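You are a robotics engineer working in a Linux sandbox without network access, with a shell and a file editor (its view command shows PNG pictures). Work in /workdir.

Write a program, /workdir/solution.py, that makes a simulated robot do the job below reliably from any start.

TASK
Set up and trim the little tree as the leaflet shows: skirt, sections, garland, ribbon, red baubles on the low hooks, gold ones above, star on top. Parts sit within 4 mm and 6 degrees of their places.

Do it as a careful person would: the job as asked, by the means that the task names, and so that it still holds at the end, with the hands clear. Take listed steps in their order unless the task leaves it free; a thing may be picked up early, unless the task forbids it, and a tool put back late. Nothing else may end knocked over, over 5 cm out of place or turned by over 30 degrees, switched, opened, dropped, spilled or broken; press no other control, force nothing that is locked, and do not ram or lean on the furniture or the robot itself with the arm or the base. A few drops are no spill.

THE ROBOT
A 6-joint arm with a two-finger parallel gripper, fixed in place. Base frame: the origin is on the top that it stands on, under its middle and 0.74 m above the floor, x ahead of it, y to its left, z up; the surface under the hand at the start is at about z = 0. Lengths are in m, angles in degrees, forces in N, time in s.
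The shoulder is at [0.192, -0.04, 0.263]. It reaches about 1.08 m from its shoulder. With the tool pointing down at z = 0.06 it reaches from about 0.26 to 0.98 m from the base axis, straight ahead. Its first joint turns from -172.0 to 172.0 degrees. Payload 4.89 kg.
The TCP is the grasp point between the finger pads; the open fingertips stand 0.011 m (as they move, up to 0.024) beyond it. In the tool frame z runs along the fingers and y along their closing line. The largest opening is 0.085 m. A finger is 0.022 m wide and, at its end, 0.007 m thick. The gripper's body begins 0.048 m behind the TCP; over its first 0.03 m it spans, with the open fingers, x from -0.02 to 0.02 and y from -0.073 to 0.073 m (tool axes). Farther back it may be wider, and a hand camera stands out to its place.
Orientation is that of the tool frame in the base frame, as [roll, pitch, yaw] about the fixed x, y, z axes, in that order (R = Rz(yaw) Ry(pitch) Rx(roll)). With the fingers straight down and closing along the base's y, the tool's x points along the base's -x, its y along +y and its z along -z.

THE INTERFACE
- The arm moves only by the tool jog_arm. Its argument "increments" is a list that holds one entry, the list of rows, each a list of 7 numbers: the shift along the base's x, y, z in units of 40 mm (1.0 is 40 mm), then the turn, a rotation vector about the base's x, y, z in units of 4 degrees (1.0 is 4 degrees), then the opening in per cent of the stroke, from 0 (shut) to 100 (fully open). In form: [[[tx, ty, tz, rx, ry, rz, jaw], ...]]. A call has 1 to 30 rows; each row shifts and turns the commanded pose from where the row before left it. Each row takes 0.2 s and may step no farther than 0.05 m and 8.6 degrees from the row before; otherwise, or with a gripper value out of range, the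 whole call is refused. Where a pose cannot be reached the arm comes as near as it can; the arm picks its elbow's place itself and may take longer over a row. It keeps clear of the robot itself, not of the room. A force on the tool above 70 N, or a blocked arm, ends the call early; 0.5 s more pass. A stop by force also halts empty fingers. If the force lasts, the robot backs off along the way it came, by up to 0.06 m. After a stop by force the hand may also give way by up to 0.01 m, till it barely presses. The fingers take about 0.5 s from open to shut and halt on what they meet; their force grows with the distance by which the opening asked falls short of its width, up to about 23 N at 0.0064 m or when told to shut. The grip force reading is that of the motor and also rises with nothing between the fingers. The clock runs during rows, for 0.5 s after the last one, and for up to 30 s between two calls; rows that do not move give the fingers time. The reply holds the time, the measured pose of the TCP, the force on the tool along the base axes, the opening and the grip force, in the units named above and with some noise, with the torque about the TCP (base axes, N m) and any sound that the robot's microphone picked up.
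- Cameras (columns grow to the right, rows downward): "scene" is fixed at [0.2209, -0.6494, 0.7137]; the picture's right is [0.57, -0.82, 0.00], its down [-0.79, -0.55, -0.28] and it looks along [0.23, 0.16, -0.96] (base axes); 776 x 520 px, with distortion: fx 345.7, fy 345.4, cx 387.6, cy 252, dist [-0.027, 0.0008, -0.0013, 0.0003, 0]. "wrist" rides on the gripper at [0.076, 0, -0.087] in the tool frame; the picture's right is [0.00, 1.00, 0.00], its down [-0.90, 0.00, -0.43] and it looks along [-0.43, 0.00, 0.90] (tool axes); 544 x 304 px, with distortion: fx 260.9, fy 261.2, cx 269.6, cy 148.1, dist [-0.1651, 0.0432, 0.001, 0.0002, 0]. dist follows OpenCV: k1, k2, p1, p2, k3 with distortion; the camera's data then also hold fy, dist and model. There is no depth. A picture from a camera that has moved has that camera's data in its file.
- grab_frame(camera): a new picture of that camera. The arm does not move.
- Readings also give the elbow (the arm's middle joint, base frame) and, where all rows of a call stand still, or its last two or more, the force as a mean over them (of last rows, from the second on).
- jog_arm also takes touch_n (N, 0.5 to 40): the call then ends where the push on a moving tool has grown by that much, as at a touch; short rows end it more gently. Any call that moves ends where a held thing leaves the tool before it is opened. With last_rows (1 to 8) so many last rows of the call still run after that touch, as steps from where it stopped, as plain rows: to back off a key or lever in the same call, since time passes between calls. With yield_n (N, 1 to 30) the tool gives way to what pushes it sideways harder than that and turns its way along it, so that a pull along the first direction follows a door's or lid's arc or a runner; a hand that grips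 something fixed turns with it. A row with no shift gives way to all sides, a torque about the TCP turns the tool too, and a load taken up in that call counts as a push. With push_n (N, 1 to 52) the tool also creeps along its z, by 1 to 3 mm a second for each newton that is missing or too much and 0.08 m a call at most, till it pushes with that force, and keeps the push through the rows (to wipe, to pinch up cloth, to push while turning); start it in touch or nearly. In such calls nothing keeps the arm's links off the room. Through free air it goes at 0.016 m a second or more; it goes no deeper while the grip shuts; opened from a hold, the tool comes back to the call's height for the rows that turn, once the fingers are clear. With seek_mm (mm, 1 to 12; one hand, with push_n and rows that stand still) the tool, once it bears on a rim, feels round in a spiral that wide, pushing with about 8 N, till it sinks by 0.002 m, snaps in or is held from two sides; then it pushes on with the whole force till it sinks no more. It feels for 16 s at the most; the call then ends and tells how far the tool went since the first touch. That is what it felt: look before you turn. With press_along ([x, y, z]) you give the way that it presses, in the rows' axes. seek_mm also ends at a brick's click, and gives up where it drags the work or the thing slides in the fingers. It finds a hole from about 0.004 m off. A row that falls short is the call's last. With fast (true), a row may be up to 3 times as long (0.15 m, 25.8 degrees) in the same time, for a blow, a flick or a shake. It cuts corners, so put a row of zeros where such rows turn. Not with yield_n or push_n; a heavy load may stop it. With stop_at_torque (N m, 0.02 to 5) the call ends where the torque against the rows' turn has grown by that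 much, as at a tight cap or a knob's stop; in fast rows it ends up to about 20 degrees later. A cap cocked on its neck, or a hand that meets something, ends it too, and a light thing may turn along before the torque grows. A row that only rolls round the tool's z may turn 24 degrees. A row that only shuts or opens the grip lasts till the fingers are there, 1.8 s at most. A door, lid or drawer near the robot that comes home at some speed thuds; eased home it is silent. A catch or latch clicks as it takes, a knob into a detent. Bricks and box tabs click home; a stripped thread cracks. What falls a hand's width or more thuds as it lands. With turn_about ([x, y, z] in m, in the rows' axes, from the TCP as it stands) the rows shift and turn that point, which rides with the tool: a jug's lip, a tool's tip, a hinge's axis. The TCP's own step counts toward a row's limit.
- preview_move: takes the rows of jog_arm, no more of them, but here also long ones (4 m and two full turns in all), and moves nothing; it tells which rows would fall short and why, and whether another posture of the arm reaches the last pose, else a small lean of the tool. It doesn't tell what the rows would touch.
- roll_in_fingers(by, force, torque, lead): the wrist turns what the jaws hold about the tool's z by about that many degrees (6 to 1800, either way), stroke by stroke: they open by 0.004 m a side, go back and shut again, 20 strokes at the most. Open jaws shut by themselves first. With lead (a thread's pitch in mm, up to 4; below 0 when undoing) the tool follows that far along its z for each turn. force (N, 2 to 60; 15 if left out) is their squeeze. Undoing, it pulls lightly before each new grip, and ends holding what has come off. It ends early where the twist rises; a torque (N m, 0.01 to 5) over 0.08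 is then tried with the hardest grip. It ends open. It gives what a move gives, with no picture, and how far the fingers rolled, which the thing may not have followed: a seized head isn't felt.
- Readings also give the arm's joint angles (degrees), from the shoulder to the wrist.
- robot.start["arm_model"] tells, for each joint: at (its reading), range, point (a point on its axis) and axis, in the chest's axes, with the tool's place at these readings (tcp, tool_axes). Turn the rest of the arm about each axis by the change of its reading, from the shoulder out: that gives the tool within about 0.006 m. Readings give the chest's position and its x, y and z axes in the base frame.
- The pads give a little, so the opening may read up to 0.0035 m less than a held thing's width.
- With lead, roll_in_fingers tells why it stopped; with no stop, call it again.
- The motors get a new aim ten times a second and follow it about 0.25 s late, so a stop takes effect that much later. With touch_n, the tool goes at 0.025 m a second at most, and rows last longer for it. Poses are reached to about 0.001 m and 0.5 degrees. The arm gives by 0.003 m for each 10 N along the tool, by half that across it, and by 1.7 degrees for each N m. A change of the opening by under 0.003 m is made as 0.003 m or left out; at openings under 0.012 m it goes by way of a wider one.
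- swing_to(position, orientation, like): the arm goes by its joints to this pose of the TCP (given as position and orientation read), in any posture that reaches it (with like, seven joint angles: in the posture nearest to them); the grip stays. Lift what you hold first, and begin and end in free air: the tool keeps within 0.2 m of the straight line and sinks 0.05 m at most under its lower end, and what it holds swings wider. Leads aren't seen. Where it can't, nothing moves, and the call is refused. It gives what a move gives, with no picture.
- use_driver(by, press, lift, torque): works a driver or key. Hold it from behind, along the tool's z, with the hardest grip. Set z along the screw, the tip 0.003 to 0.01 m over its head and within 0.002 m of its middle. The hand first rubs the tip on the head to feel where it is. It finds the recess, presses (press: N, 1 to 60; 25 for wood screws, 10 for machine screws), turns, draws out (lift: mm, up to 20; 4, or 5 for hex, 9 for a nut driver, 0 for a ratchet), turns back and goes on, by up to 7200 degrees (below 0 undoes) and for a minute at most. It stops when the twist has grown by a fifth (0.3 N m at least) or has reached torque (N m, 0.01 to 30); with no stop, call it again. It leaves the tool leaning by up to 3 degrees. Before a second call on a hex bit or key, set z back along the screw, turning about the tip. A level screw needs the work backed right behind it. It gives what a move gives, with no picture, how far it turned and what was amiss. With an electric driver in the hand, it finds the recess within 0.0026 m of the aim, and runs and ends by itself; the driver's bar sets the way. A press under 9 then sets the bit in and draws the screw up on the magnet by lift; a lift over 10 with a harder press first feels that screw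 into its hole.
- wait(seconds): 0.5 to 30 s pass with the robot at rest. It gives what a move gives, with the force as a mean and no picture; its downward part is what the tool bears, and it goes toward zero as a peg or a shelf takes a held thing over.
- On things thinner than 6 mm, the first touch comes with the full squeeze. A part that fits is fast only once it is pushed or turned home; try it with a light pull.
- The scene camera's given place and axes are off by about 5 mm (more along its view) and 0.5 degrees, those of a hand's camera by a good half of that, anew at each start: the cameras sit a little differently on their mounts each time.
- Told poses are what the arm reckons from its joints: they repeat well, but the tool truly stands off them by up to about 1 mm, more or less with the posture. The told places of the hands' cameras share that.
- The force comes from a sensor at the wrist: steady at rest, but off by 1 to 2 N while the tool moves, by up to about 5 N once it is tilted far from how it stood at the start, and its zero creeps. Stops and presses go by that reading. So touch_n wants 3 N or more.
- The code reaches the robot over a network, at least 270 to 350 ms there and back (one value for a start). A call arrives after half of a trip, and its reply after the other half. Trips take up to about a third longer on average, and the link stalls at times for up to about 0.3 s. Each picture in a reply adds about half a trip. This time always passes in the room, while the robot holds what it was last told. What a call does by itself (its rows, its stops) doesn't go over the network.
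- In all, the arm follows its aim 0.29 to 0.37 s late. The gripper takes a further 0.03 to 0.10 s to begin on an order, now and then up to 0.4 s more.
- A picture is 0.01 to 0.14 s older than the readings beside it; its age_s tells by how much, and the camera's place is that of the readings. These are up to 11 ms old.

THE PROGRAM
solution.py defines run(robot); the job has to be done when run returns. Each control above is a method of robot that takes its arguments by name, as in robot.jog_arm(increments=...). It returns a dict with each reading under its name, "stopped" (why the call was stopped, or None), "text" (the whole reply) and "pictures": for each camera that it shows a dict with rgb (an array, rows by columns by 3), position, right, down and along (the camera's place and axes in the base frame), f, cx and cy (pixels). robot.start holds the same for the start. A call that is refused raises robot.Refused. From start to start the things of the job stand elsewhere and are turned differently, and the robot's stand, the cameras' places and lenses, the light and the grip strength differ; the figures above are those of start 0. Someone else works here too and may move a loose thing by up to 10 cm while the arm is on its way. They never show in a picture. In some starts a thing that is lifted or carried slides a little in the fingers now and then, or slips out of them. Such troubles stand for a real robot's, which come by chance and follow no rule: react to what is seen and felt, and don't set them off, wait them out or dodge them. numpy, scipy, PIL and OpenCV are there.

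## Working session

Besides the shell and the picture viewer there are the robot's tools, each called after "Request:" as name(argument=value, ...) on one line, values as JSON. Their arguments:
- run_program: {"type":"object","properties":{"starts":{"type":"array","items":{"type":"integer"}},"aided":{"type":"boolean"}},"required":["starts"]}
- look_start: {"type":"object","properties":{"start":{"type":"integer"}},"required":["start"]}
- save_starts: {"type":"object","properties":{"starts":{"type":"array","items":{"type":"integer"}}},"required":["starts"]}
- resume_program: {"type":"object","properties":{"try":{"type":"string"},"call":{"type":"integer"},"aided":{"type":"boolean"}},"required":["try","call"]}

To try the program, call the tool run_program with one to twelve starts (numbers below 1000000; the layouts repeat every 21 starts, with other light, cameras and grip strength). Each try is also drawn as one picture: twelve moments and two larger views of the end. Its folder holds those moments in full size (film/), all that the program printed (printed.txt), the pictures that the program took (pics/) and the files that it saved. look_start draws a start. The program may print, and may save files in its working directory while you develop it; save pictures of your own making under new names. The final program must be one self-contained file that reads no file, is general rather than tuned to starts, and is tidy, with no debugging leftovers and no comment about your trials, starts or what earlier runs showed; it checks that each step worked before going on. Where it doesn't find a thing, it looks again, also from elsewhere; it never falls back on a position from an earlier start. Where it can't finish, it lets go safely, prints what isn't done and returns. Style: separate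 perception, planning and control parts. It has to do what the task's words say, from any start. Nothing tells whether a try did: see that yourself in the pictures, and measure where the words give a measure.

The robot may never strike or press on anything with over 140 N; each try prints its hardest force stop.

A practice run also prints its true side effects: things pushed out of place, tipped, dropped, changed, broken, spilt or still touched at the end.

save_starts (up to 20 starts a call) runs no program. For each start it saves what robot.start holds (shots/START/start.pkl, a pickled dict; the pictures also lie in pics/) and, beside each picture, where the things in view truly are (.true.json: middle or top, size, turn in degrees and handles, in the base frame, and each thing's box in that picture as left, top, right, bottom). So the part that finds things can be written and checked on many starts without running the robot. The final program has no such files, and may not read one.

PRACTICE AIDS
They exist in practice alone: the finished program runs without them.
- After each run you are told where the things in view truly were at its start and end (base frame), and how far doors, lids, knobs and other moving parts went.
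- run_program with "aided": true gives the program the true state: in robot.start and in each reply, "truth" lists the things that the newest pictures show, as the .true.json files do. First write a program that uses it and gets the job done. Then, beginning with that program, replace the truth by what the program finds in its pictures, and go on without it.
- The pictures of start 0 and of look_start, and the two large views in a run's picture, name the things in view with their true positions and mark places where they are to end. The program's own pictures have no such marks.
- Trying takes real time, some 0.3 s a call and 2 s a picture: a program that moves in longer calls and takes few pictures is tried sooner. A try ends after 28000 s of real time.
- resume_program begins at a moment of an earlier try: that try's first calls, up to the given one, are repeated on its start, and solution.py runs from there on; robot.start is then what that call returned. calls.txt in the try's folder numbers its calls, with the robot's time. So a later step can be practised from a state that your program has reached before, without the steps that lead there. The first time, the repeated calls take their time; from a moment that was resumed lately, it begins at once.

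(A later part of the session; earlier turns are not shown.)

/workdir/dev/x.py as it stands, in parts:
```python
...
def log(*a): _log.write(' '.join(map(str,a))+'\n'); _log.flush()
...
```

```bash
cd /workdir && sed -e 's/  */ /g' runs/014_start1/log.txt | cut -c1-170 | head -150
```

```text
 # p001_survey_survey_overview t 5.6 hand [ 0.246 -0.8 0.365] [180. 0. -0.]
 # p002_survey_survey_overview t 10.2 hand [ 0.31 -0.45 0.375] [180. -10. 0.]
 # p003_survey_survey_overview t 14.8 hand [ 0.311 -0.1 0.374] [-180. -10. -0.]
 fix skirt OK 0.55/284 [ 0.4041 -0.6642 -0. ] yaw -0.0 tilt 0.0 err -4 5 -0 y-0 tilt 0/0 
 fix stand OK 0.63/180 [ 0.311 -0.4954 -0. ] yaw -0.0 tilt 0.0 err -2 3 -0 y-0 tilt 0/0 
 fix large OK 0.46/87 [ 0.3003 -0.9077 -0. ] yaw 9.0 tilt 0.0 err -4 3 -1 y-0 tilt 0/0 
 fix middle OK 0.37/122 [ 0.4255 -0.2634 -0. ] yaw 0.5 tilt 0.0 err -4 3 -1 y0 tilt 0/0 
 fix small OK 0.35/206 [ 0.4528 -0.0543 -0. ] yaw 4.0 tilt 0.0 err -3 -0 -1 y-1 tilt 0/0 
 fix garland OK 0.62/227 [ 0.2287 -0.6568 -0. ] yaw -0.0 tilt 0.0 err -2 2 -0 y-0 tilt 0/0 
 fix ribbon OK 0.39/200 [ 0.2914 -0.0214 -0. ] yaw -0.0 tilt 0.0 err -2 2 -0 y-0 tilt 0/0 
 fix tray None
 fix tray OK 0.60/408 [ 0.2342 -0.2323 -0. ] yaw 88.0 tilt 0.0 
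 # p004_survey_build_survey t 33.5 hand [ 0.237 -0.55 0.429] [ 0. 15. 0.]
 # p005_survey_build_survey t 37.3 hand [ 0.237 -0.75 0.428] [-0. 15. -0.]
leaflet (array([ 0.0828, -0.7345, 0. ]), -1.0)
 # p006_survey_build_survey t 42.1 hand [ 0.318 -0.495 0.149] [0. 0. 0.]
 # p007_survey_build_survey t 47.1 hand [ 0.311 -0.488 0.149] [90. -0. -0.]
 # p008_survey_build_survey t 52.4 hand [ 0.304 -0.496 0.149] [180. 0. -0.]
 # p009_survey_build_survey t 56.8 hand [ 0.307 -0.502 0.148] [-120. 0. 0.]
mount [-0.0013 -0.0013 -0.0046] [-0.3859 -0.208 -0.0325]
 fix skirt OK 0.83/288 [ 0.4064 -0.6695 -0. ] yaw -0.0 tilt 0.0 err -2 -0 -0 y-0 tilt 0/0 
 fix stand OK 0.84/420 [ 0.3121 -0.498 -0. ] yaw 0.0 tilt 0.0 err -1 -0 -0 y0 tilt 0/0 
 fix large OK 0.59/91 [ 0.3012 -0.9117 -0. ] yaw 9.0 tilt 0.0 err -3 -1 -1 y-0 tilt 0/0 
 fix middle OK 0.41/126 [ 0.4281 -0.2664 0. ] yaw 0.4 tilt 0.0 err -2 -0 -0 y0 tilt 0/0 
 fix small OK 0.40/206 [ 0.4547 -0.0552 -0. ] yaw 4.8 tilt 0.0 err -1 -1 -1 y-0 tilt 0/0 
 fix garland OK 0.84/231 [ 0.229 -0.6598 -0. ] yaw -0.0 tilt 0.0 err -2 -1 -0 y-0 tilt 0/0 
 fix ribbon OK 0.42/200 [ 0.2922 -0.0224 -0. ] yaw -0.0 tilt 0.0 err -1 1 -0 y-0 tilt 0/0 
 fix tray OK 0.62/410 [ 0.235 -0.2347 -0. ] yaw 87.8 tilt 0.0 
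== skirt t 56.8 cpu 18
 # p010_skirt_stack_locate t 67.7 hand [ 0.428 -0.63 0.182] [-120. -20. -0.]
 fix skirt OK 0.79/120 [ 0.4067 -0.669 -0. ] yaw 0.0 tilt 0.0 err -1 -0 -0 y0 tilt 0/0 
 grip skirt [-150. 15. -0.] world [-150. 15. -0.]
 # p011_skirt_stack_take t 72.9 hand [ 0.391 -0.678 0.099] [-150. 15. 0.]
 fix skirt OK 0.74/114 [ 0.406 -0.6694 -0. ] yaw 0.0 tilt 0.0 err -2 -0 -0 y0 tilt 0/0 
 jog {'touch_n': 5} t 79.4 [0.401, -0.672, 0.0538] left [-0.2 -0.4 0.4] F [-0.1, -0.4, -1.7] gap 0.0573 None
 # p012_skirt_take_gauge t 83.9 hand [ 0.401 -0.672 0.074] [-150. 15. 0.]
 fix skirt OK 0.65/98 [ 0.4061 -0.669 0.02 ] yaw -0.2 tilt 0.1 err -2 -1 0 y0 tilt 0/0 change [-0. 0.2 0.5] [ 0.2 0.1 -0.1]
 # p013_skirt_bring_gauge t 88.2 hand [ 0.306 -0.501 0.16 ] [-155. 15. -0.]
 fix skirt OK 0.64/97 [ 0.312 -0.4981 0.1062] yaw -5.2 tilt 0.4 err -2 -1 0 y-0 tilt 0/0 change [ 0.5 -0.2 0.3] [ 0.1 -0. -0.3]
 jog {'touch_n': 6} t 104.3 [0.3065, -0.5003, 0.0551] left [-0.3 0. -6.6] F [1.2, 0.3, -0.6] gap 0.0336 stopped in row 22: the force on the tool changed by as much as was
 # p014_skirt_build_stack t 111.7 hand [ 0.352 -0.479 0.167] [-155. -20. 0.]
 fix skirt OK 0.67/116 [ 0.3125 -0.4976 0.0002] yaw -5.2 tilt 0.2 err -1 -1 -1 y-0 tilt 0/0 
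== large section t 111.7 cpu 19
 # p015_large_stack_locate t 117.6 hand [ 0.336 -0.883 0.218] [-140. -20. -0.]
 fix large OK 0.80/36 [ 0.3022 -0.9117 0. ] yaw 9.0 tilt 0.0 err -2 -1 -0 y0 tilt 0/0 
 grip large section [75. 15. -0.] world [84. 15. 0.]
 # p016_large_stack_take t 125.7 hand [ 0.304 -0.894 0.125] [84. 15. -0.]
 fix large OK 0.76/36 [ 0.302 -0.9108 0. ] yaw 9.0 tilt 0.0 err -2 0 -0 y0 tilt 0/0 
 jog {'touch_n': 5} t 132.2 [0.3032, -0.9055, 0.0814] left [-0.5 0.9 0.8] F [0.4, 0.1, -0.3] gap 0.0428 None
 # p017_large_take_gauge t 136.1 hand [ 0.303 -0.905 0.102] [84. 15. 0.]
 fix large OK 0.78/24 [ 0.3022 -0.9101 0.02 ] yaw 8.9 tilt 0.9 err -2 0 -0 y-0 tilt 1/0 change [-0. 1.2 0.5] [ 0.7 0.1 -0.4]
 # p018_large_bring_gauge t 142.4 hand [ 0.309 -0.493 0.189] [115. 16. -0.]
 fix large OK 0.81/24 [ 0.3117 -0.4975 0.1075] yaw 40.0 tilt 0.5 err -1 0 1 y-0 tilt 1/1 change [0.1 0.8 0.5] [ 0.6 -0.1 0. ]
 jog {'touch_n': 6} t 150.2 [0.3097, -0.492, 0.1523] left [-0.2 -0.6 -6.8] F [1.1, 0.1, -0.4] gap 0.0189 stopped in row 21: the force on the tool changed by as much as wa
 # p019_large_build_stack t 157.6 hand [ 0.331 -0.537 0.265] [115. -20. 0.]
 fix large OK 0.74/48 [ 0.3121 -0.499 0.0705] yaw 40.0 tilt 0.1 err -1 -1 -0 y-0 tilt 0/0 
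== garland t 157.6 cpu 20
 # p020_garland_stack_locate t 161.5 hand [ 0.248 -0.701 0.161] [115. -20. -0.]
 fix garland OK 0.79/89 [ 0.2296 -0.6601 0. ] yaw 0.0 tilt 0.0 err -1 -1 0 y0 tilt 0/0 
 grip garland [165. -0. 0.] world [165. -0. 0.]
 # p021_garland_stack_take t 168.0 hand [ 0.213 -0.722 0.072] [165. 0. -0.]
 fix garland OK 0.56/76 [ 0.2297 -0.6597 0. ] yaw 0.0 tilt 0.0 err -1 -1 0 y0 tilt 0/0 
 jog {'touch_n': 5} t 174.7 [0.2134, -0.7215, 0.0262] left [-0.3 0. 0.1] F [0.7, -0.4, -0.5] gap 0.0299 None
 # p022_garland_take_gauge t 178.4 hand [ 0.213 -0.721 0.046] [165. -0. 0.]
 fix garland OK 0.46/60 [ 0.229 -0.6606 0.0202] yaw 0.3 tilt 0.9 err -2 0 0 y0 tilt 1/0 change [-0.9 -1. 0.6] [ 0.9 -0.3 0.3]
 # p023_garland_bring_gauge t 188.2 hand [ 0.301 -0.437 0.207] [10. -0. 1.]
 fix garland OK 0.45/61 [ 0.3107 -0.4997 0.1803] yaw -156.5 tilt 0.7 err -1 -1 1 y0 tilt 1/1 change [1.9 0.6 0.6] [-0.7 -0.3 -1.4]
 jog {'touch_n': 4} t 194.3 [0.301, -0.4347, 0.1347] left [-0.2 -0.7 -0.1] F [0.0, 0.2, -0.3] gap 0.0115 None
 # p024_garland_build_stack t 201.3 hand [ 0.269 -0.506 0.252] [ 11. -20. -0.]
 fix garland OK 0.68/83 [ 0.3126 -0.4985 0.1044] yaw -155.1 tilt 0.4 err -0 -1 0 y0 tilt 0/0 
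== middle section t 201.3 cpu 23
 # p025_middle_stack_locate t 205.4 hand [ 0.385 -0.275 0.184] [ 11. -20. -0.]
 fix middle OK 0.71/36 [ 0.428 -0.2666 0. ] yaw 0.4 tilt 0.0 err -2 -1 -0 y0 tilt 0/0 
 grip middle section [45. -0. 0.] world [45. 0. 0.]
 # p026_middle_stack_take t 210.1 hand [ 0.428 -0.267 0.119] [45. 0. 0.]
 fix middle OK 0.78/24 [ 0.4282 -0.2662 0. ] yaw 0.2 tilt 0.0 err -2 -0 -0 y0 tilt 0/0 
 jog {'touch_n': 5} t 216.7 [0.428, -0.2663, 0.0736] left [0.2 0.1 0.5] F [-0.5, 0.8, -0.2] gap 0.0432 None
 # p027_middle_take_gauge t 220.6 hand [ 0.428 -0.266 0.094] [45. -0. 0.]
 fix middle OK 0.75/24 [ 0.4285 -0.2653 0.0196] yaw 0.3 tilt 0.9 err -1 -1 1 y0 tilt 1/0 change [0.3 0.4 0.3] [ 0.4 -0.3 -0. ]
 # p028_middle_bring_gauge t 225.6 hand [ 0.312 -0.498 0.255] [84. 0. -0.]
 fix middle OK 0.73/24 [ 0.3119 -0.4971 0.1812] yaw 39.6 tilt 0.3 err -1 -0 1 y-0 tilt 0/1 change [ 0.3 0.2 -0.2] [ 0.1 -0.1 0.1]
 jog {'touch_n': 6} t 233.6 [0.3129, -0.498, 0.2188] left [-0.8 -0.1 -6. ] F [0.3, -0.1, 0.5] gap 0.0189 stopped in row 22: the force on the tool changed by as much as wa
 # p029_middle_build_stack t 240.6 hand [ 0.308 -0.542 0.311] [ 85. -20. 0.]
 fix middle OK 0.69/24 [ 0.3119 -0.4992 0.1447] yaw 40.1 tilt 0.1 err -1 -1 0 y0 tilt 0/0 
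== ribbon t 240.6 cpu 24
 # p030_ribbon_stack_locate t 246.1 hand [ 0.288 -0.067 0.14 ] [ 85. -20. 0.]
 fix ribbon OK 0.35/100 [ 0.2911 -0.0236 -0. ] yaw 0.0 tilt 0.0 err -2 -1 -0 y0 tilt 0/0 
 grip ribbon [-150. -35. -0.] world [-150. -35. 0.]
 # p031_ribbon_stack_take t 253.9 hand [ 0.349 -0.044 0.067] [-150. -35. -0.]
 fix ribbon OK 0.36/80 [ 0.2925 -0.0231 0. ] yaw 0.0 tilt 0.0 err -1 -0 0 y0 tilt 0/0 
 jog {'touch_n': 5} t 260.4 [0.3283, -0.0571, 0.0298] left [-0.3 0.2 0.3] F [-0.2, -1.2, 2.6] gap 0.0228 None
 jog {} t 263.8 [0.3282, -0.0571, 0.049] left [-0.2 0.2 1.1] F [0.1, -1.6, 1.7] gap 0.0 stopped in row 6: the held thing left the tool; the commanded pose is 
PRINT Trouble: the ribbon slipped out of the fingers.
 jog {'touch_n': 10} t 266.9 [0.3431, -0.0476, 0.0942] left [-0.1 -0.8 -0.6] F [-1.0, -0.4, 2.0] gap 0.0 None
== ribbon t 266.9 cpu 26
 # p032_ribbon_stack_locate t 269.4 hand [ 0.331 -0.002 0.139] [-150. -20. 0.]
 fix ribbon OK 0.33/88 [ 0.2961 -0.0227 -0. ] yaw 0.0 tilt 0.0 err -2 0 -0 y0 tilt 0/0 
 grip ribbon [-90. -35. -0.] world [-90. -35. 0.]
 # p033_ribbon_stack_take t 275.5 hand [0.343 0.017 0.067] [-90. -35. -0.]
 fix ribbon OK 0.35/81 [ 0.2955 -0.0236 0. ] yaw 0.0 tilt 0.0 err -2 -1 0 y0 tilt 0/0 
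 jog {'touch_n': 5} t 281.9 [0.3424, -0.0089, 0.0308] left [ 0.1 -0.9 -0.7] F [1.0, 0.3, 0.2] gap 0.0228 None
 # p034_ribbon_take_gauge t 287.6 hand [ 0.342 -0.009 0.05 ] [-90. -35. 0.]
 fix ribbon OK 0.73/56 [ 0.2946 -0.0171 0.0441] yaw -3.8 tilt 22.5 err -1 -0 3 y0 tilt 22/24 change [-2.6 5.9 4.9] [ 1.8 0.5 -3.1]
 # p035_ribbon_bring_gauge t 299.6 hand [ 0.316 -0.456 0.272] [-32. -34. 27.]
 fix ribbon OK 0.62/56 [ 0.3114 -0.498 0.2481] yaw 70.5 tilt 1.8 err -3 -2 2 y-0 tilt 2/2 change [-0.6 1.2 -0.6] [ 0.4 -1.8 0.1]
 jog {'touch_n': 4} t 305.7 [0.3173, -0.4551, 0.202] left [ 0. 0.2 -0.1] F [1.7, 1.5, -3.2] gap 0.0037 None
 # p036_ribbon_build_stack t 312.9 hand [ 0.274 -0.475 0.303] [-31. -20. 0.]
 fix ribbon OK 0.54/88 [ 0.3125 -0.4959 0.1746] yaw 69.9 tilt 4.7 err -2 -1 -0 y-0 tilt 5/2 
== small section t 312.9 cpu 28
 # p037_small_stack_locate t 327.6 hand [ 0.425 -0.023 0.148] [-46. -20. -0.]
 fix small !!NO 0.16/95 [ 0.4626 -0.045 0. ] yaw 19.2 tilt 0.0 err 7 9 -0 y-13 tilt 0/0 
 # p038_small_locate_search t 331.4 hand [ 0.422 -0.022 0.342] [-46. -20. 0.]
 fix small OK 0.52/103 [ 0.4544 -0.0538 -0. ] yaw 5.2 tilt 0.0 err -2 0 -1 y0 tilt 0/0 
 # p039_small_stack_locate t 335.2 hand [ 0.424 -0.022 0.15 ] [-46. -20. 0.]
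 fix small OK 0.30/96 [ 0.4539 -0.054 0. ] yaw 5.5 tilt 0.0 err -2 0 -0 y1 tilt 0/0 
 grip small section [-120. -0. 0.] world [-115. -0. 0.]
 # p040_small_stack_take t 340.9 hand [ 0.454 -0.055 0.145] [-114. -0. 0.]
 fix small OK 0.20/103 [ 0.4538 -0.0555 -0. ] yaw 4.9 tilt 0.0 err -2 -1 -1 y-0 tilt 0/0 
 jog {'touch_n': 5} t 347.4 [0.454, -0.0543, 0.1008] left [-0.2 -1.2 -0.5] F [-0.1, -0.3, -0.2] gap 0.034 None
 # p041_small_take_gauge t 351.2 hand [ 0.454 -0.055 0.12 ] [-115. 0. 0.]
 fix small OK 0.35/74 [ 0.4536 -0.054 0.0188] yaw 5.3 tilt 0.7 err -1 -1 -1 y0 tilt 1/0 change [-0.7 0.9 -1. ] [0.6 0.3 0.6]
 # p042_small_bring_gauge t 356.8 hand [ 0.312 -0.498 0.351] [-111. -1. 0.]
 fix small OK 0.22/74 [ 0.3111 -0.4986 0.2489] yaw 9.8 tilt 0.4 err -2 -1 -2 y-0 tilt 0/1 change [-0. 0.2 -0.7] [ 0.1 0. -0.2]
 jog {'touch_n': 6} t 365.3 [0.3125, -0.4978, 0.3127] left [-0.3 0.1 -4.2] F [0.6, -0.3, 0.3] gap 0.0099 stopped in row 24: the force on the tool changed by as much as wa
 # p043_small_build_stack t 372.4 hand [ 0.328 -0.456 0.35 ] [-110. -20. 0.]
 fix small !!NO 0.14/103 [ 0.3119 -0.498 0.2125] yaw 10.2 tilt 0.0 err -2 0 -0 y0 tilt 0/0 
== red t 372.4 cpu 29
 # p044_red_hang_locate t 376.9 hand [ 0.26 -0.199 0.152] [-126. -20. 0.]
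 fix tray OK 0.64/167 [ 0.2347 -0.2341 -0. ] yaw 87.9 tilt 0.0 
 grip red bauble 2 [-90. 26. 0.] world [-2. 26. -0.]
 # p045_red_hang_take t 389.0 hand [ 0.283 -0.282 0.077] [-2. 26. 0.]
 fix red OK 0.62/65 [ 0.2554 -0.281 0.0058] yaw 87.7 tilt 0.3 err -2 -0 -0 y-0 tilt 0/0 
 jog {'touch_n': 5} t 395.5 [0.264, -0.2817, 0.0362] left [-0.3 0.3 0.3] F [-0.5, -1.2, 1.6] gap 0.0347 None
 # p046_red_take_gauge t 399.4 hand [ 0.275 -0.283 0.068] [-2. 26. 0.]
 fix red OK 0.49/46 [ 0.2662 -0.2827 0.0385] yaw 87.8 tilt 2.4 err -1 -1 1 y-0 tilt 2/5 change [-0.6 0.6 1. ] [0.4 2.5 0.2]
 # p047_red_bring_gauge t 412.4 hand [ 0.189 -0.602 0.07 ] [-140. 26. 3.]
 fix red OK 0.51/43 [ 0.195 -0.597 0.0419] yaw -51.0 tilt 3.0 err 0 2 -1 y-1 tilt 3/3 change [-0.4 -0.8 1.2] [-2.1 2.1 -0.6]
 # p048_red_build_hang t 416.6 hand [ 0.213 -0.581 0.06 ] [-137. 28. 5.]
 # p049_red_build_hang t 423.6 hand [ 0.195 -0.591 0.092] [-137. 28. 5.]
 hanging 0.52 [-0.5 1.1 -0.1] lat -3.1 err -1 1 -0 y-0 tilt 3/2
== red t 423.6 cpu 31
 # p050_red_hang_locate t 431.0 hand [ 0.266 -0.204 0.152] [-137. -20. 0.]
 fix tray OK 0.61/169 [ 0.2346 -0.2343 -0. ] yaw 87.9 tilt 0.0 
 grip red bauble 1 [90. 26. -0.] world [178. 26. 0.]
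 # p051_red_hang_take t 437.9 hand [ 0.226 -0.327 0.077] [178. 26. 0.]
 fix red OK 0.53/65 [ 0.255 -0.3273 0.0058] yaw 87.5 tilt 2.5 err -1 -0 -0 y-1 tilt 3/0 
 jog {'touch_n': 5} t 444.4 [0.246, -0.3272, 0.0359] left [-0.5 0.4 0.3] F [1.4, 0.7, -2.8] gap 0.034 None
 # p052_red_take_gauge t 448.4 hand [ 0.233 -0.326 0.066] [178. 28. 1.]
 fix red OK 0.36/42 [ 0.2439 -0.3288 0.037 ] yaw 85.8 tilt 8.4 err -1 -0 -0 y-1 tilt 8/9 change [-2. -1.2 0.9] [-1.7 7. -1.1]
 # p053_red_bring_gauge t 452.7 hand [ 0.208 -0.378 0.071] [128. 24. -8.]
```

View /workdir/runs/014_start1/film.png

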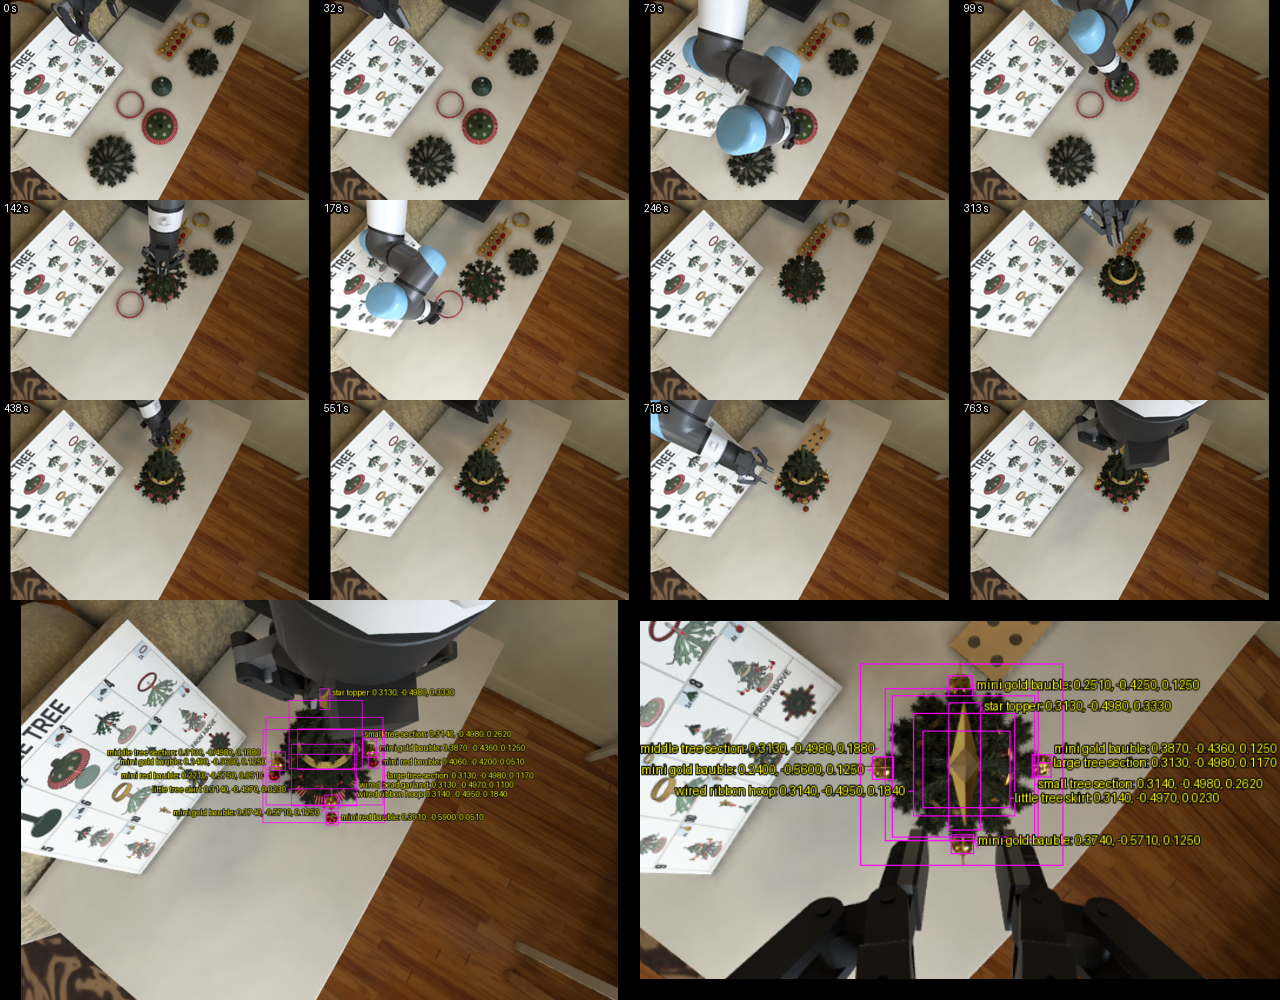

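```bash
cd /workdir && cat > dev/sum.sh <<'EOF'
#!/bin/bash
# compact log summary
for d in "$@"; do echo "## $d"; grep -E "PRINT|!!|Error|line [0-9]+|END|hanging|FINAL" $d/log.txt | sed -e 's/  */ /g' | cut -c1-150; done
EOF
chmod +x dev/sum.sh; dev/sum.sh runs/014_start1; grep -A14 "== star" runs/014_start1/log.txt | sed -e 's/  */ /g' | cut -c1-170
```

```text
## runs/014_start1
PRINT Trouble: the ribbon slipped out of the fingers.
 fix small !!NO 0.16/95 [ 0.4626 -0.045 0. ] yaw 19.2 tilt 0.0 err 7 9 -0 y-13 tilt 0/0 
 fix small !!NO 0.14/103 [ 0.3119 -0.498 0.2125] yaw 10.2 tilt 0.0 err -2 0 -0 y0 tilt 0/0 
 hanging 0.52 [-0.5 1.1 -0.1] lat -3.1 err -1 1 -0 y-0 tilt 3/2
 hanging 0.46 [ 0.4 -1. -0. ] lat -0.0 err -0 -2 -0 y0 tilt 0/2
 hanging 0.58 [ 0.3 0.4 -1. ] lat 0.5 err -3 -2 -1 y1 tilt 1/1
 hanging 0.56 [ 1. 1. -0.7] lat -0.1 err -2 0 -1 y2 tilt 0/0
 hanging 0.48 [-1.4 -1.2 -0.5] lat 3.0 err -1 -2 -1 y0 tilt 3/1
 hanging 0.51 [-1.6 -0.4 -0.8] lat 1.6 err 0 -0 -1 y-0 tilt 2/1
 hanging 0.48 [-1.1 -1.2 -1.1] lat 2.3 err -1 -2 -1 y0 tilt 2/1
 !! MOVED star topper [ 0.238 -0.146 0.049] [ 0.235 -0.148 0.049] 89.0 0
 hanging 0.50 [ 0.2 -0.3 -0.5] lat -0.6 err -1 -1 -1 y3 tilt 1/1
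 fix star !!NO 0.12/29 [ 0.3118 -0.4974 0.3281] yaw 128.6 tilt 0.4 err -0 -0 0 y-1 tilt 0/0 change [ 0.1 -0. -0. ] [-0.1 0.4 -1.4]
END t 762.5 cpu 48
== star t 718.2 cpu 47
 # p092_star_stack_locate t 726.4 hand [ 0.278 -0.244 0.153] [179. -20. 0.]
 fix tray OK 0.75/174 [ 0.2314 -0.2449 0. ] yaw 88.6 tilt 0.0 
 grip star [ 0. -30. -0.] world [ 89. -30. -0.]
 # p093_star_stack_take t 732.2 hand [ 0.233 -0.184 0.081] [ 89. -30. -0.]
 fix star OK 0.19/46 [ 0.2339 -0.149 0.01 ] yaw 89.1 tilt 0.0 err -1 -1 0 y0 tilt 0/0 
 jog {'touch_n': 5} t 738.7 [0.2335, -0.161, 0.0432] left [ 0.2 -0.1 -0.8] F [-1.4, -1.0, -0.6] gap 0.034 None
 # p094_star_take_gauge t 742.6 hand [ 0.234 -0.161 0.073] [ 89. -30. 0.]
 fix star OK 0.18/28 [ 0.2338 -0.1486 0.0405] yaw 89.4 tilt 0.1 err -0 -0 0 y0 tilt 0/0 change [0.3 0. 0. ] [-0.1 0. 0.6]
 # p095_star_bring_gauge t 748.0 hand [ 0.32 -0.507 0.36 ] [130. -30. 0.]
 fix star !!NO 0.12/29 [ 0.3118 -0.4974 0.3281] yaw 128.6 tilt 0.4 err -0 -0 0 y-1 tilt 0/0 change [ 0.1 -0. -0. ] [-0.1 0.4 -1.4]
 jog {'touch_n': 6} t 755.7 [0.3208, -0.5078, 0.3265] left [-0.7 0.2 -6.1] F [-2.0, -1.5, 1.2] gap 0.0179 stopped in row 21: the force on the tool changed by as much as w
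 # p096_star_build_stack t 762.5 hand [ 0.34 -0.532 0.376] [129. -20. 0.]
 fix star OK 0.23/42 [ 0.3107 -0.4989 0.294 ] yaw 129.5 tilt 0.0 err -2 -1 0 y-0 tilt 0/0 
END t 762.5 cpu 48
```

Request:
run_program(starts=[0,2,3,13,14,19], aided=true)

```text
start 0: the program ran to its end; ended at 756 s after 392 calls; force stops 0; side effects: mini board is still touched; picture: runs/015_start0/film.png
truly, at the start (base frame, m): little tree stand middle [0.369, -0.496, 0.047], turned 82.0 degrees; mini red bauble middle [0.247, -0.433, 0.034], turned 110.0 degrees; mini red bauble middle [0.231, -0.39, 0.034], turned 110.0 degrees; large tree section middle [0.298, -0.888, 0.047], turned 93.0 degrees; mini red bauble middle [0.216, -0.346, 0.034], turned 110.0 degrees; mini red bauble middle [0.2, -0.303, 0.034], turned 110.0 degrees; small tree section middle [0.47, -0.042, 0.05], turned 102.0 degrees; mini gold bauble middle [0.204, -0.449, 0.034], turned 110.0 degrees; mini gold bauble middle [0.188, -0.405, 0.034], turned 110.0 degrees; wired bead garland middle [0.204, -0.636, 0.005], turned 84.0 degrees; mini gold bauble middle [0.172, -0.362, 0.034], turned 110.0 degrees; mini gold bauble middle [0.157, -0.319, 0.034], turned 110.0 degrees; middle tree section middle [0.419, -0.277, 0.044], turned 91.0 degrees; wired ribbon hoop middle [0.302, -0.06, 0.009], turned 53.0 degrees; star topper middle [0.161, -0.264, 0.049], turned 110.0 degrees; little tree skirt middle [0.388, -0.665, 0.022], turned 84.0 degrees
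truly, at the end (base frame, m): mini red bauble middle [0.28, -0.581, 0.051], turned 129.0 degrees; mini red bauble middle [0.45, -0.598, 0.051], turned -141.0 degrees; large tree section middle [0.374, -0.505, 0.117], turned 129.0 degrees; mini red bauble middle [0.297, -0.412, 0.051], turned -141.0 degrees; small tree section middle [0.374, -0.506, 0.262], turned 108.0 degrees; mini gold bauble middle [0.293, -0.41, 0.087], turned 110.0 degrees; mini gold bauble middle [0.506, -0.501, 0.01], turned -167.0 degrees; wired bead garland middle [0.374, -0.504, 0.11], turned -11.0 degrees; mini gold bauble middle [0.418, -0.275, 0.011], turned -163.0 degrees; mini gold bauble middle [0.157, -0.322, 0.033], turned 110.0 degrees; middle tree section middle [0.374, -0.505, 0.188], turned 32.0 degrees; wired ribbon hoop middle [0.375, -0.503, 0.184], turned 38.0 degrees; star topper middle [0.162, -0.267, 0.049], turned 110.0 degrees; little tree skirt middle [0.373, -0.504, 0.023], turned 80.0 degrees; bauble holder middle [0.195, -0.357, 0.014], turned 110.0 degrees
Trouble: the hand met something on its way to the red bauble 1.
Trouble: the hand was held up on its way.
Trouble: the hand met something on its way to the gold bauble 4.
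Trouble: the hand met something on its way to the gold bauble 4.
Trouble: the hand met something on its way to the gold bauble 4.
Giving up: the hand met something on its way to the gold bauble 4.

start 2: the program ran to its end; ended at 783 s after 409 calls; force stops 0; side effects: none; picture: runs/015_start2/film.png
truly, at the start (base frame, m): little tree stand middle [0.313, -0.489, 0.047], turned 90.0 degrees; mini red bauble middle [0.213, -0.383, 0.034], turned 89.0 degrees; mini red bauble middle [0.214, -0.337, 0.034], turned 89.0 degrees; large tree section middle [0.304, -0.887, 0.047], turned 93.0 degrees; mini red bauble middle [0.215, -0.291, 0.034], turned 89.0 degrees; mini red bauble middle [0.216, -0.245, 0.034], turned 89.0 degrees; small tree section middle [0.474, -0.066, 0.05], turned 96.0 degrees; mini gold bauble middle [0.167, -0.382, 0.034], turned 89.0 degrees; mini gold bauble middle [0.168, -0.336, 0.034], turned 89.0 degrees; wired bead garland middle [0.205, -0.665, 0.005], turned 90.0 degrees; mini gold bauble middle [0.169, -0.29, 0.034], turned 89.0 degrees; mini gold bauble middle [0.17, -0.244, 0.034], turned 89.0 degrees; middle tree section middle [0.388, -0.286, 0.044], turned 82.0 degrees; wired ribbon hoop middle [0.225, -0.013, 0.009], turned 56.0 degrees; star topper middle [0.194, -0.195, 0.049], turned 89.0 degrees; little tree skirt middle [0.432, -0.662, 0.022], turned 97.0 degrees
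truly, at the end (base frame, m): mini red bauble middle [0.292, -0.608, 0.051], turned 169.0 degrees; mini red bauble middle [0.194, -0.469, 0.051], turned -100.0 degrees; large tree section middle [0.313, -0.49, 0.117], turned 80.0 degrees; mini red bauble middle [0.333, -0.371, 0.051], turned 170.0 degrees; mini red bauble middle [0.432, -0.51, 0.051], turned 80.0 degrees; small tree section middle [0.313, -0.49, 0.262], turned 99.0 degrees; mini gold bauble middle [0.407, -0.503, 0.125], turned 80.0 degrees; mini gold bauble middle [0.299, -0.584, 0.125], turned -11.0 degrees; wired bead garland middle [0.313, -0.489, 0.11], turned 22.0 degrees; mini gold bauble middle [0.218, -0.476, 0.125], turned -104.0 degrees; mini gold bauble middle [0.326, -0.395, 0.125], turned 165.0 degrees; middle tree section middle [0.313, -0.49, 0.188], turned 82.0 degrees; wired ribbon hoop middle [0.314, -0.489, 0.184], turned 76.0 degrees; star topper middle [0.313, -0.49, 0.333], turned 76.0 degrees; little tree skirt middle [0.312, -0.49, 0.023], turned 103.0 degrees
Trouble: the ribbon slipped out of the fingers.
Trouble: the hand met something on its way to the gold bauble 4.

start 3: the program ran to its end; ended at 724 s after 363 calls; force stops 0; side effects: mini gold is still touched; picture: runs/015_start3/film.png
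truly, at the start (base frame, m): little tree stand middle [0.28, -0.55, 0.047], turned 74.0 degrees; mini red bauble middle [0.259, -0.377, 0.034], turned 105.0 degrees; mini red bauble middle [0.247, -0.332, 0.034], turned 105.0 degrees; large tree section middle [0.307, -0.967, 0.047], turned 100.0 degrees; mini red bauble middle [0.235, -0.288, 0.034], turned 105.0 degrees; mini red bauble middle [0.224, -0.243, 0.034], turned 105.0 degrees; small tree section middle [0.465, -0.083, 0.05], turned 108.0 degrees; mini gold bauble middle [0.214, -0.388, 0.034], turned 105.0 degrees; mini gold bauble middle [0.203, -0.344, 0.034], turned 105.0 degrees; wired bead garland middle [0.209, -0.718, 0.005], turned 92.0 degrees; mini gold bauble middle [0.191, -0.299, 0.034], turned 105.0 degrees; mini gold bauble middle [0.179, -0.255, 0.034], turned 105.0 degrees; middle tree section middle [0.433, -0.319, 0.044], turned 91.0 degrees; wired ribbon hoop middle [0.296, -0.083, 0.009], turned 82.0 degrees; star topper middle [0.189, -0.201, 0.049], turned 105.0 degrees; little tree skirt middle [0.435, -0.725, 0.022], turned 90.0 degrees
truly, at the end (base frame, m): large tree section middle [0.28, -0.55, 0.117], turned 139.0 degrees; small tree section middle [0.28, -0.551, 0.262], turned 104.0 degrees; wired bead garland middle [0.279, -0.55, 0.109], turned -71.0 degrees; mini gold bauble middle [0.195, -0.266, 0.062], turned 103.0 degrees; middle tree section middle [0.279, -0.55, 0.188], turned 133.0 degrees; wired ribbon hoop middle [0.279, -0.549, 0.184], turned -96.0 degrees; star topper middle [0.187, -0.207, 0.049], turned 105.0 degrees; little tree skirt middle [0.28, -0.55, 0.023], turned 95.0 degrees; bauble holder middle [0.213, -0.299, 0.014], turned 105.0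 degrees
Trouble: the hand met something on its way to the gold bauble 4.
Trouble: the hand met something on its way to the gold bauble 4.
Trouble: there is no clear way.
Giving up: there is no clear way.

start 13: the program ran to its end; ended at 752 s after 374 calls; force stops 0; side effects: none; picture: runs/015_start13/film.png
truly, at the start (base frame, m): little tree stand middle [0.281, -0.496, 0.047], turned 66.0 degrees; mini red bauble middle [0.196, -0.348, 0.034], turned 72.0 degrees; mini red bauble middle [0.21, -0.304, 0.034], turned 72.0 degrees; large tree section middle [0.37, -0.919, 0.047], turned 87.0 degrees; mini red bauble middle [0.224, -0.26, 0.034], turned 72.0 degrees; mini red bauble middle [0.238, -0.216, 0.034], turned 72.0 degrees; small tree section middle [0.459, -0.058, 0.05], turned 104.0 degrees; mini gold bauble middle [0.152, -0.334, 0.034], turned 72.0 degrees; mini gold bauble middle [0.166, -0.29, 0.034], turned 72.0 degrees; wired bead garland middle [0.23, -0.681, 0.005], turned 81.0 degrees; mini gold bauble middle [0.18, -0.246, 0.034], turned 72.0 degrees; mini gold bauble middle [0.194, -0.202, 0.034], turned 72.0 degrees; middle tree section middle [0.431, -0.29, 0.044], turned 90.0 degrees; wired ribbon hoop middle [0.202, -0.036, 0.009], turned 65.0 degrees; star topper middle [0.231, -0.161, 0.049], turned 72.0 degrees; little tree skirt middle [0.435, -0.675, 0.022], turned 90.0 degrees
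truly, at the end (base frame, m): mini red bauble middle [0.373, -0.419, 0.051], turned 130.0 degrees; large tree section middle [0.281, -0.497, 0.117], turned 131.0 degrees; mini red bauble middle [0.36, -0.588, 0.051], turned 41.0 degrees; mini red bauble middle [0.203, -0.405, 0.051], turned -139.0 degrees; small tree section middle [0.281, -0.496, 0.262], turned 115.0 degrees; mini gold bauble middle [0.209, -0.559, 0.125], turned -49.0 degrees; mini gold bauble middle [0.219, -0.424, 0.125], turned -139.0 degrees; wired bead garland middle [0.282, -0.497, 0.11], turned 91.0 degrees; mini gold bauble middle [0.343, -0.565, 0.125], turned 34.0 degrees; mini gold bauble middle [0.353, -0.434, 0.125], turned 127.0 degrees; middle tree section middle [0.281, -0.496, 0.188], turned 131.0 degrees; wired ribbon hoop middle [0.281, -0.497, 0.184], turned 73.0 degrees; star topper middle [0.276, -0.745, 0.008], turned 37.0 degrees; little tree skirt middle [0.282, -0.496, 0.023], turned 85.0 degrees
Trouble: the hand met something on its way to the gold bauble 4.

start 14: the program ran to its end; ended at 143 s after 69 calls; force stops 0; side effects: mini low is still touched; picture: runs/015_start14/film.png
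truly, at the start (base frame, m): little tree stand middle [0.287, -0.516, 0.047], turned 98.0 degrees; large tree section middle [0.341, -0.907, 0.047], turned 96.0 degrees; small tree section middle [0.46, -0.06, 0.05], turned 82.0 degrees; wired bead garland middle [0.223, -0.665, 0.005], turned 86.0 degrees; middle tree section middle [0.425, -0.285, 0.044], turned 90.0 degrees; wired ribbon hoop middle [0.253, -0.069, 0.009], turned 72.0 degrees; star topper middle [0.244, -0.211, 0.049], turned 88.0 degrees; little tree skirt middle [0.453, -0.66, 0.022], turned 91.0 degrees; bauble holder middle [0.241, -0.307, 0.014], turned 88.0 degrees
truly, at the end (base frame, m): little tree stand middle [0.287, -0.516, 0.047], turned 98.0 degrees; large tree section middle [0.287, -0.516, 0.138], turned 100.0 degrees; small tree section middle [0.46, -0.06, 0.05], turned 82.0 degrees; wired bead garland middle [0.223, -0.665, 0.005], turned 86.0 degrees; middle tree section middle [0.425, -0.285, 0.044], turned 90.0 degrees; wired ribbon hoop middle [0.253, -0.069, 0.009], turned 72.0 degrees; star topper middle [0.244, -0.211, 0.049], turned 88.0 degrees; little tree skirt middle [0.287, -0.515, 0.023], turned 87.0 degrees; bauble holder middle [0.241, -0.307, 0.014], turned 88.0 degrees; tree leaflet middle [0.015, -0.78, 0.133], turned 88.0 degrees
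Trouble: the large section does not slide home.
Giving up: the large section does not slide home.

start 19: the program ran to its end; ended at 344 s after 177 calls; force stops 0; side effects: mini red is still touched; picture: runs/015_start19/film.png
truly, at the start (base frame, m): little tree stand middle [0.312, -0.466, 0.047], turned 89.0 degrees; mini red bauble middle [0.218, -0.376, 0.034], turned 92.0 degrees; mini red bauble middle [0.216, -0.33, 0.034], turned 92.0 degrees; large tree section middle [0.353, -0.92, 0.047], turned 110.0 degrees; mini red bauble middle [0.215, -0.284, 0.034], turned 92.0 degrees; mini red bauble middle [0.213, -0.238, 0.034], turned 92.0 degrees; small tree section middle [0.468, -0.058, 0.05], turned 104.0 degrees; mini gold bauble middle [0.172, -0.377, 0.034], turned 92.0 degrees; mini gold bauble middle [0.17, -0.331, 0.034], turned 92.0 degrees; wired bead garland middle [0.213, -0.661, 0.005], turned 92.0 degrees; mini gold bauble middle [0.169, -0.285, 0.034], turned 92.0 degrees; mini gold bauble middle [0.167, -0.239, 0.034], turned 92.0 degrees; middle tree section middle [0.436, -0.28, 0.044], turned 91.0 degrees; wired ribbon hoop middle [0.285, -0.048, 0.009], turned 109.0 degrees; star topper middle [0.189, -0.188, 0.049], turned 92.0 degrees; little tree skirt middle [0.39, -0.66, 0.022], turned 86.0 degrees
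truly, at the end (base frame, m): mini red bauble middle [0.207, -0.378, 0.066], turned 92.0 degrees; mini red bauble middle [0.217, -0.334, 0.034], turned 92.0 degrees; large tree section middle [0.312, -0.467, 0.117], turned 80.0 degrees; mini red bauble middle [0.216, -0.288, 0.034], turned 92.0 degrees; mini red bauble middle [0.214, -0.242, 0.034], turned 92.0 degrees; small tree section middle [0.312, -0.467, 0.262], turned 103.0 degrees; mini gold bauble middle [0.173, -0.381, 0.034], turned 92.0 degrees; mini gold bauble middle [0.171, -0.335, 0.034], turned 92.0 degrees; wired bead garland middle [0.312, -0.466, 0.109], turned -10.0 degrees; mini gold bauble middle [0.17, -0.289, 0.034], turned 92.0 degrees; mini gold bauble middle [0.168, -0.243, 0.034], turned 92.0 degrees; middle tree section middle [0.312, -0.467, 0.188], turned 80.0 degrees; wired ribbon hoop middle [0.313, -0.466, 0.184], turned -147.0 degrees; little tree skirt middle [0.312, -0.467, 0.023], turned 91.0 degrees; bauble holder middle [0.193, -0.289, 0.014], turned 92.0 degrees
Trouble: there is no clear way.
Giving up: there is no clear way.
```

```bash
cd /workdir && dev/sum.sh runs/015_start{0,2,3,13,14,19}
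```

```text
## runs/015_start0
 fix small !!NO 0.16/100 [ 0.3671 -0.4951 0.2126] yaw 24.9 tilt 0.8 err -2 2 0 y-1 tilt 1/0 
 hanging 0.65 [ 3.1 -1.2 -0.5] lat -0.7 err -2 0 -1 y1 tilt 1/1
PRINT Trouble: the hand met something on its way to the red bauble 1.
 !! MOVED star topper [ 0.161 -0.264 0.049] [ 0.163 -0.268 0.049] 110.0 0
 hanging 0.55 [2.6 0.2 0.5] lat 4.3 err -1 1 0 y1 tilt 4/1
 hanging 0.39 [-3.3 0.3 0.3] lat 1.9 err -0 -1 0 y-1 tilt 2/1
 hanging 0.55 [-2.3 0.8 -0.7] lat 1.9 err -3 -2 -1 y-1 tilt 2/1
 hanging 0.09 [ 0.4 0.1 -0.2] lat -6.7 err 60 -185 114 y48 tilt 7/101
 hanging 0.06 [-0.5 -0.2 -0.2] lat 1.9 err -76 -68 115 y27 tilt 2/109
 !! MOVED little tree stand [ 0.369 -0.496 0.047] [ 0.37 -0.498 0.049] 82.0 2
 !! MOVED large tree section [ 0.369 -0.496 0.117] [ 0.372 -0.5 0.118] 129.0 2
 !! MOVED small tree section [ 0.369 -0.496 0.262] [ 0.371 -0.498 0.264] 108.0 2
 !! MOVED wired bead garland [ 0.369 -0.495 0.11 ] [ 0.372 -0.499 0.111] -11.0 2
 !! MOVED middle tree section [ 0.369 -0.495 0.188] [ 0.372 -0.5 0.19 ] 32.0 2
 !! MOVED wired ribbon hoop [ 0.371 -0.494 0.184] [ 0.374 -0.499 0.186] 38.0 3
PRINT Trouble: the hand was held up on its way.
 !! MOVED little tree stand [ 0.37 -0.498 0.049] [ 0.374 -0.505 0.047] 83.0 0
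 !! MOVED large tree section [ 0.372 -0.5 0.118] [ 0.374 -0.505 0.117] 129.0 0
 !! MOVED small tree section [ 0.371 -0.498 0.264] [ 0.374 -0.506 0.262] 108.0 0
 !! MOVED wired bead garland [ 0.372 -0.499 0.111] [ 0.374 -0.504 0.11 ] -11.0 0
 !! MOVED middle tree section [ 0.372 -0.5 0.19 ] [ 0.374 -0.505 0.188] 32.0 0
 !! MOVED wired ribbon hoop [ 0.374 -0.499 0.186] [ 0.375 -0.503 0.184] 38.0 2
 !! MOVED little tree skirt [ 0.37 -0.497 0.025] [ 0.373 -0.504 0.023] 80.0 0
 fix gold !!NO 0.11/21 [ 0.2362 -0.3672 0. ] yaw 151.5 tilt 0.0 err 78 -45 -6 y42 tilt 0/0 
 hanging 0.10 [-0.8 1.9 1.8] lat 2.1 err 16 -15 40 y-70 tilt 2/129
PRINT Trouble: the hand met something on its way to the gold bauble 4.
PRINT Trouble: the hand met something on its way to the gold bauble 4.
PRINT Trouble: the hand met something on its way to the gold bauble 4.
PRINT Giving up: the hand met something on its way to the gold bauble 4.
END t 756.3 cpu 54
## runs/015_start2
PRINT Trouble: the ribbon slipped out of the fingers.
 fix small !!NO 0.09/103 [ 0.3113 -0.4882 0.2125] yaw 19.6 tilt 0.1 err -2 2 0 y1 tilt 0/0 
 !! preview refused [ 0.288 -0.635 0.095]
 !! preview refused [ 0.193 -0.382 0.068]
 !! preview refused [ 0.193 -0.382 0.068]
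 !! preview refused [ 0.193 -0.382 0.068]
 !! preview refused [ 0.193 -0.382 0.068]
 hanging 0.78 [-2.9 1. -0.6] lat -0.6 err -1 -0 -1 y-0 tilt 1/1
 !! preview refused [ 0.194 -0.341 0.068]
 !! preview refused [ 0.194 -0.341 0.068]
 !! preview refused [ 0.194 -0.341 0.068]
 !! preview refused [ 0.194 -0.341 0.068]
 !! preview refused [ 0.194 -0.341 0.068]
 !! preview refused [ 0.194 -0.341 0.068]
 !! preview refused [ 0.194 -0.341 0.068]
 !! preview refused [ 0.194 -0.341 0.068]
 !! preview refused [ 0.194 -0.341 0.068]
 !! preview refused [ 0.194 -0.341 0.068]
 hanging 0.65 [ 0.3 -1.1 -2. ] lat -2.5 err 1 1 -2 y0 tilt 3/1
 hanging 0.58 [ 2.8 0.4 -1.1] lat -0.2 err -2 -0 -1 y0 tilt 0/1
 hanging 0.72 [ 0.4 2.1 -0.1] lat 0.1 err -2 0 -1 y0 tilt 1/0
 hanging 0.45 [ 3.3 0.2 -0.5] lat -0.4 err -1 1 -1 y-0 tilt 1/1
 hanging 0.44 [ 3.5 -1.2 -1. ] lat -0.1 err -2 0 -1 y1 tilt 0/1
 hanging 0.66 [ 3.4 0.1 -0.9] lat 1.6 err -0 0 -1 y3 tilt 2/1
PRINT Trouble: the hand met something on its way to the gold bauble 4.
 hanging 0.60 [ 4.8 -0.4 -0.4] lat -0.9 err -2 1 -0 y3 tilt 1/1
 fix star !!NO 0.11/33 [ 0.312 -0.4884 0.3279] yaw 80.6 tilt 0.8 err 1 1 -0 y5 tilt 1/1 change [-0.1 -0. -0. ] [0.2 0.5 0.7]
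END t 782.0 cpu 61
## runs/015_start3
 fix small !!NO 0.10/98 [ 0.2797 -0.5497 0.2125] yaw 20.2 tilt 0.5 err -1 1 -0 y0 tilt 0/0 
 hanging 0.66 [-1.7 0.2 -0.7] lat 2.2 err 2 -1 -1 y-0 tilt 2/1
 hanging 0.58 [-1.5 1. -0.6] lat 2.3 err 0 -0 -1 y3 tilt 2/0
 !! MOVED star topper [ 0.189 -0.201 0.049] [ 0.19 -0.204 0.049] 104.0 0
 hanging 0.60 [-2.7 0.4 -0.5] lat -3.2 err 2 2 -1 y-2 tilt 3/0
 hanging 0.70 [-3.4 0.8 -0.5] lat 0.8 err 1 1 -1 y0 tilt 1/1
 !! MOVED small tree section [ 0.28 -0.551 0.262] [ 0.275 -0.554 0.262] 103.0 2
 !! MOVED middle tree section [ 0.28 -0.55 0.188] [ 0.277 -0.552 0.188] 132.0 2
 !! MOVED wired ribbon hoop [ 0.279 -0.548 0.184] [ 0.276 -0.551 0.185] -97.0 2
 !! MOVED small tree section [ 0.275 -0.554 0.262] [ 0.28 -0.551 0.262] 103.0 0
 !! MOVED middle tree section [ 0.277 -0.552 0.188] [ 0.28 -0.551 0.188] 132.0 0
 !! MOVED wired ribbon hoop [ 0.276 -0.551 0.185] [ 0.279 -0.549 0.184] -97.0 1
 hanging 0.09 [-2.3 0. 0.2] lat -3.7 err 42 -138 112 y-14 tilt 4/95
 hanging 0.08 [ 1.4 -0.8 -1. ] lat -3.9 err -78 -287 111 y-14 tilt 4/95
 hanging 0.07 [0.6 0. 0.2] lat 2.1 err -1 -14 111 y-13 tilt 2/88
PRINT Trouble: the hand met something on its way to the gold bauble 4.
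PRINT Trouble: the hand met something on its way to the gold bauble 4.
 !! MOVED star topper [ 0.19 -0.203 0.049] [ 0.187 -0.207 0.049] 105.0 0
PRINT Trouble: there is no clear way.
PRINT Giving up: there is no clear way.
END t 723.3 cpu 49
## runs/015_start13
 fix small !!NO 0.16/74 [ 0.2828 -0.497 0.2499] yaw 25.3 tilt 0.1 err 1 -1 1 y0 tilt 0/0 change [ 0.3 -0.3 0. ] [ 0. -0.3 0.3]
 fix small !!NO 0.07/100 [ 0.2833 -0.4975 0.2125] yaw 25.1 tilt 0.1 err 1 -1 -0 y-1 tilt 0/0 
 hanging 0.59 [0.6 1.7 0.4] lat -3.8 err -1 -0 0 y0 tilt 4/1
 hanging 0.64 [ 0.7 0.6 -0.4] lat -4.2 err 1 1 -1 y0 tilt 4/1
 !! MOVED star topper [ 0.231 -0.163 0.049] [ 0.231 -0.167 0.049] 73.0 0
 hanging 0.69 [-0.1 0.8 -0.4] lat -0.9 err 1 -3 -1 y1 tilt 1/1
 hanging 0.50 [0.9 1.7 0.5] lat -3.6 err 2 -2 -0 y-0 tilt 4/1
 hanging 0.38 [ 1.4 0.2 -0.4] lat -2.9 err -0 -1 -0 y-1 tilt 3/1
 hanging 0.56 [ 0.1 0.8 -0.4] lat 0.9 err 2 -3 -0 y-0 tilt 1/1
 hanging 0.49 [ 0.6 -0.5 0.2] lat 2.0 err 0 -2 0 y1 tilt 2/1
PRINT Trouble: the hand met something on its way to the gold bauble 4.
 !! MOVED star topper [ 0.231 -0.168 0.049] [ 0.227 -0.168 0.049] 74.0 0
 hanging 0.62 [ 3.1 -1.7 -0.3] lat -0.7 err 1 -0 -1 y3 tilt 1/1
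 fix star !!NO 0.03/42 [ 0.2823 -0.4971 0.294 ] yaw 39.9 tilt 0.0 err 6 248 325 y3 tilt 0/94 
END t 751.6 cpu 47
## runs/015_start14
PRINT Trouble: the large section does not slide home.
PRINT Giving up: the large section does not slide home.
END t 143.1 cpu 23
## runs/015_start19
 fix small !!NO 0.11/103 [ 0.3126 -0.4679 0.2125] yaw 19.3 tilt 0.1 err 1 -1 0 y-1 tilt 0/0 
 !! MOVED star topper [ 0.189 -0.188 0.049] [ 0.19 -0.193 0.049] 92.0 0
PRINT Trouble: there is no clear way.
PRINT Giving up: there is no clear way.
END t 342.9 cpu 32
```

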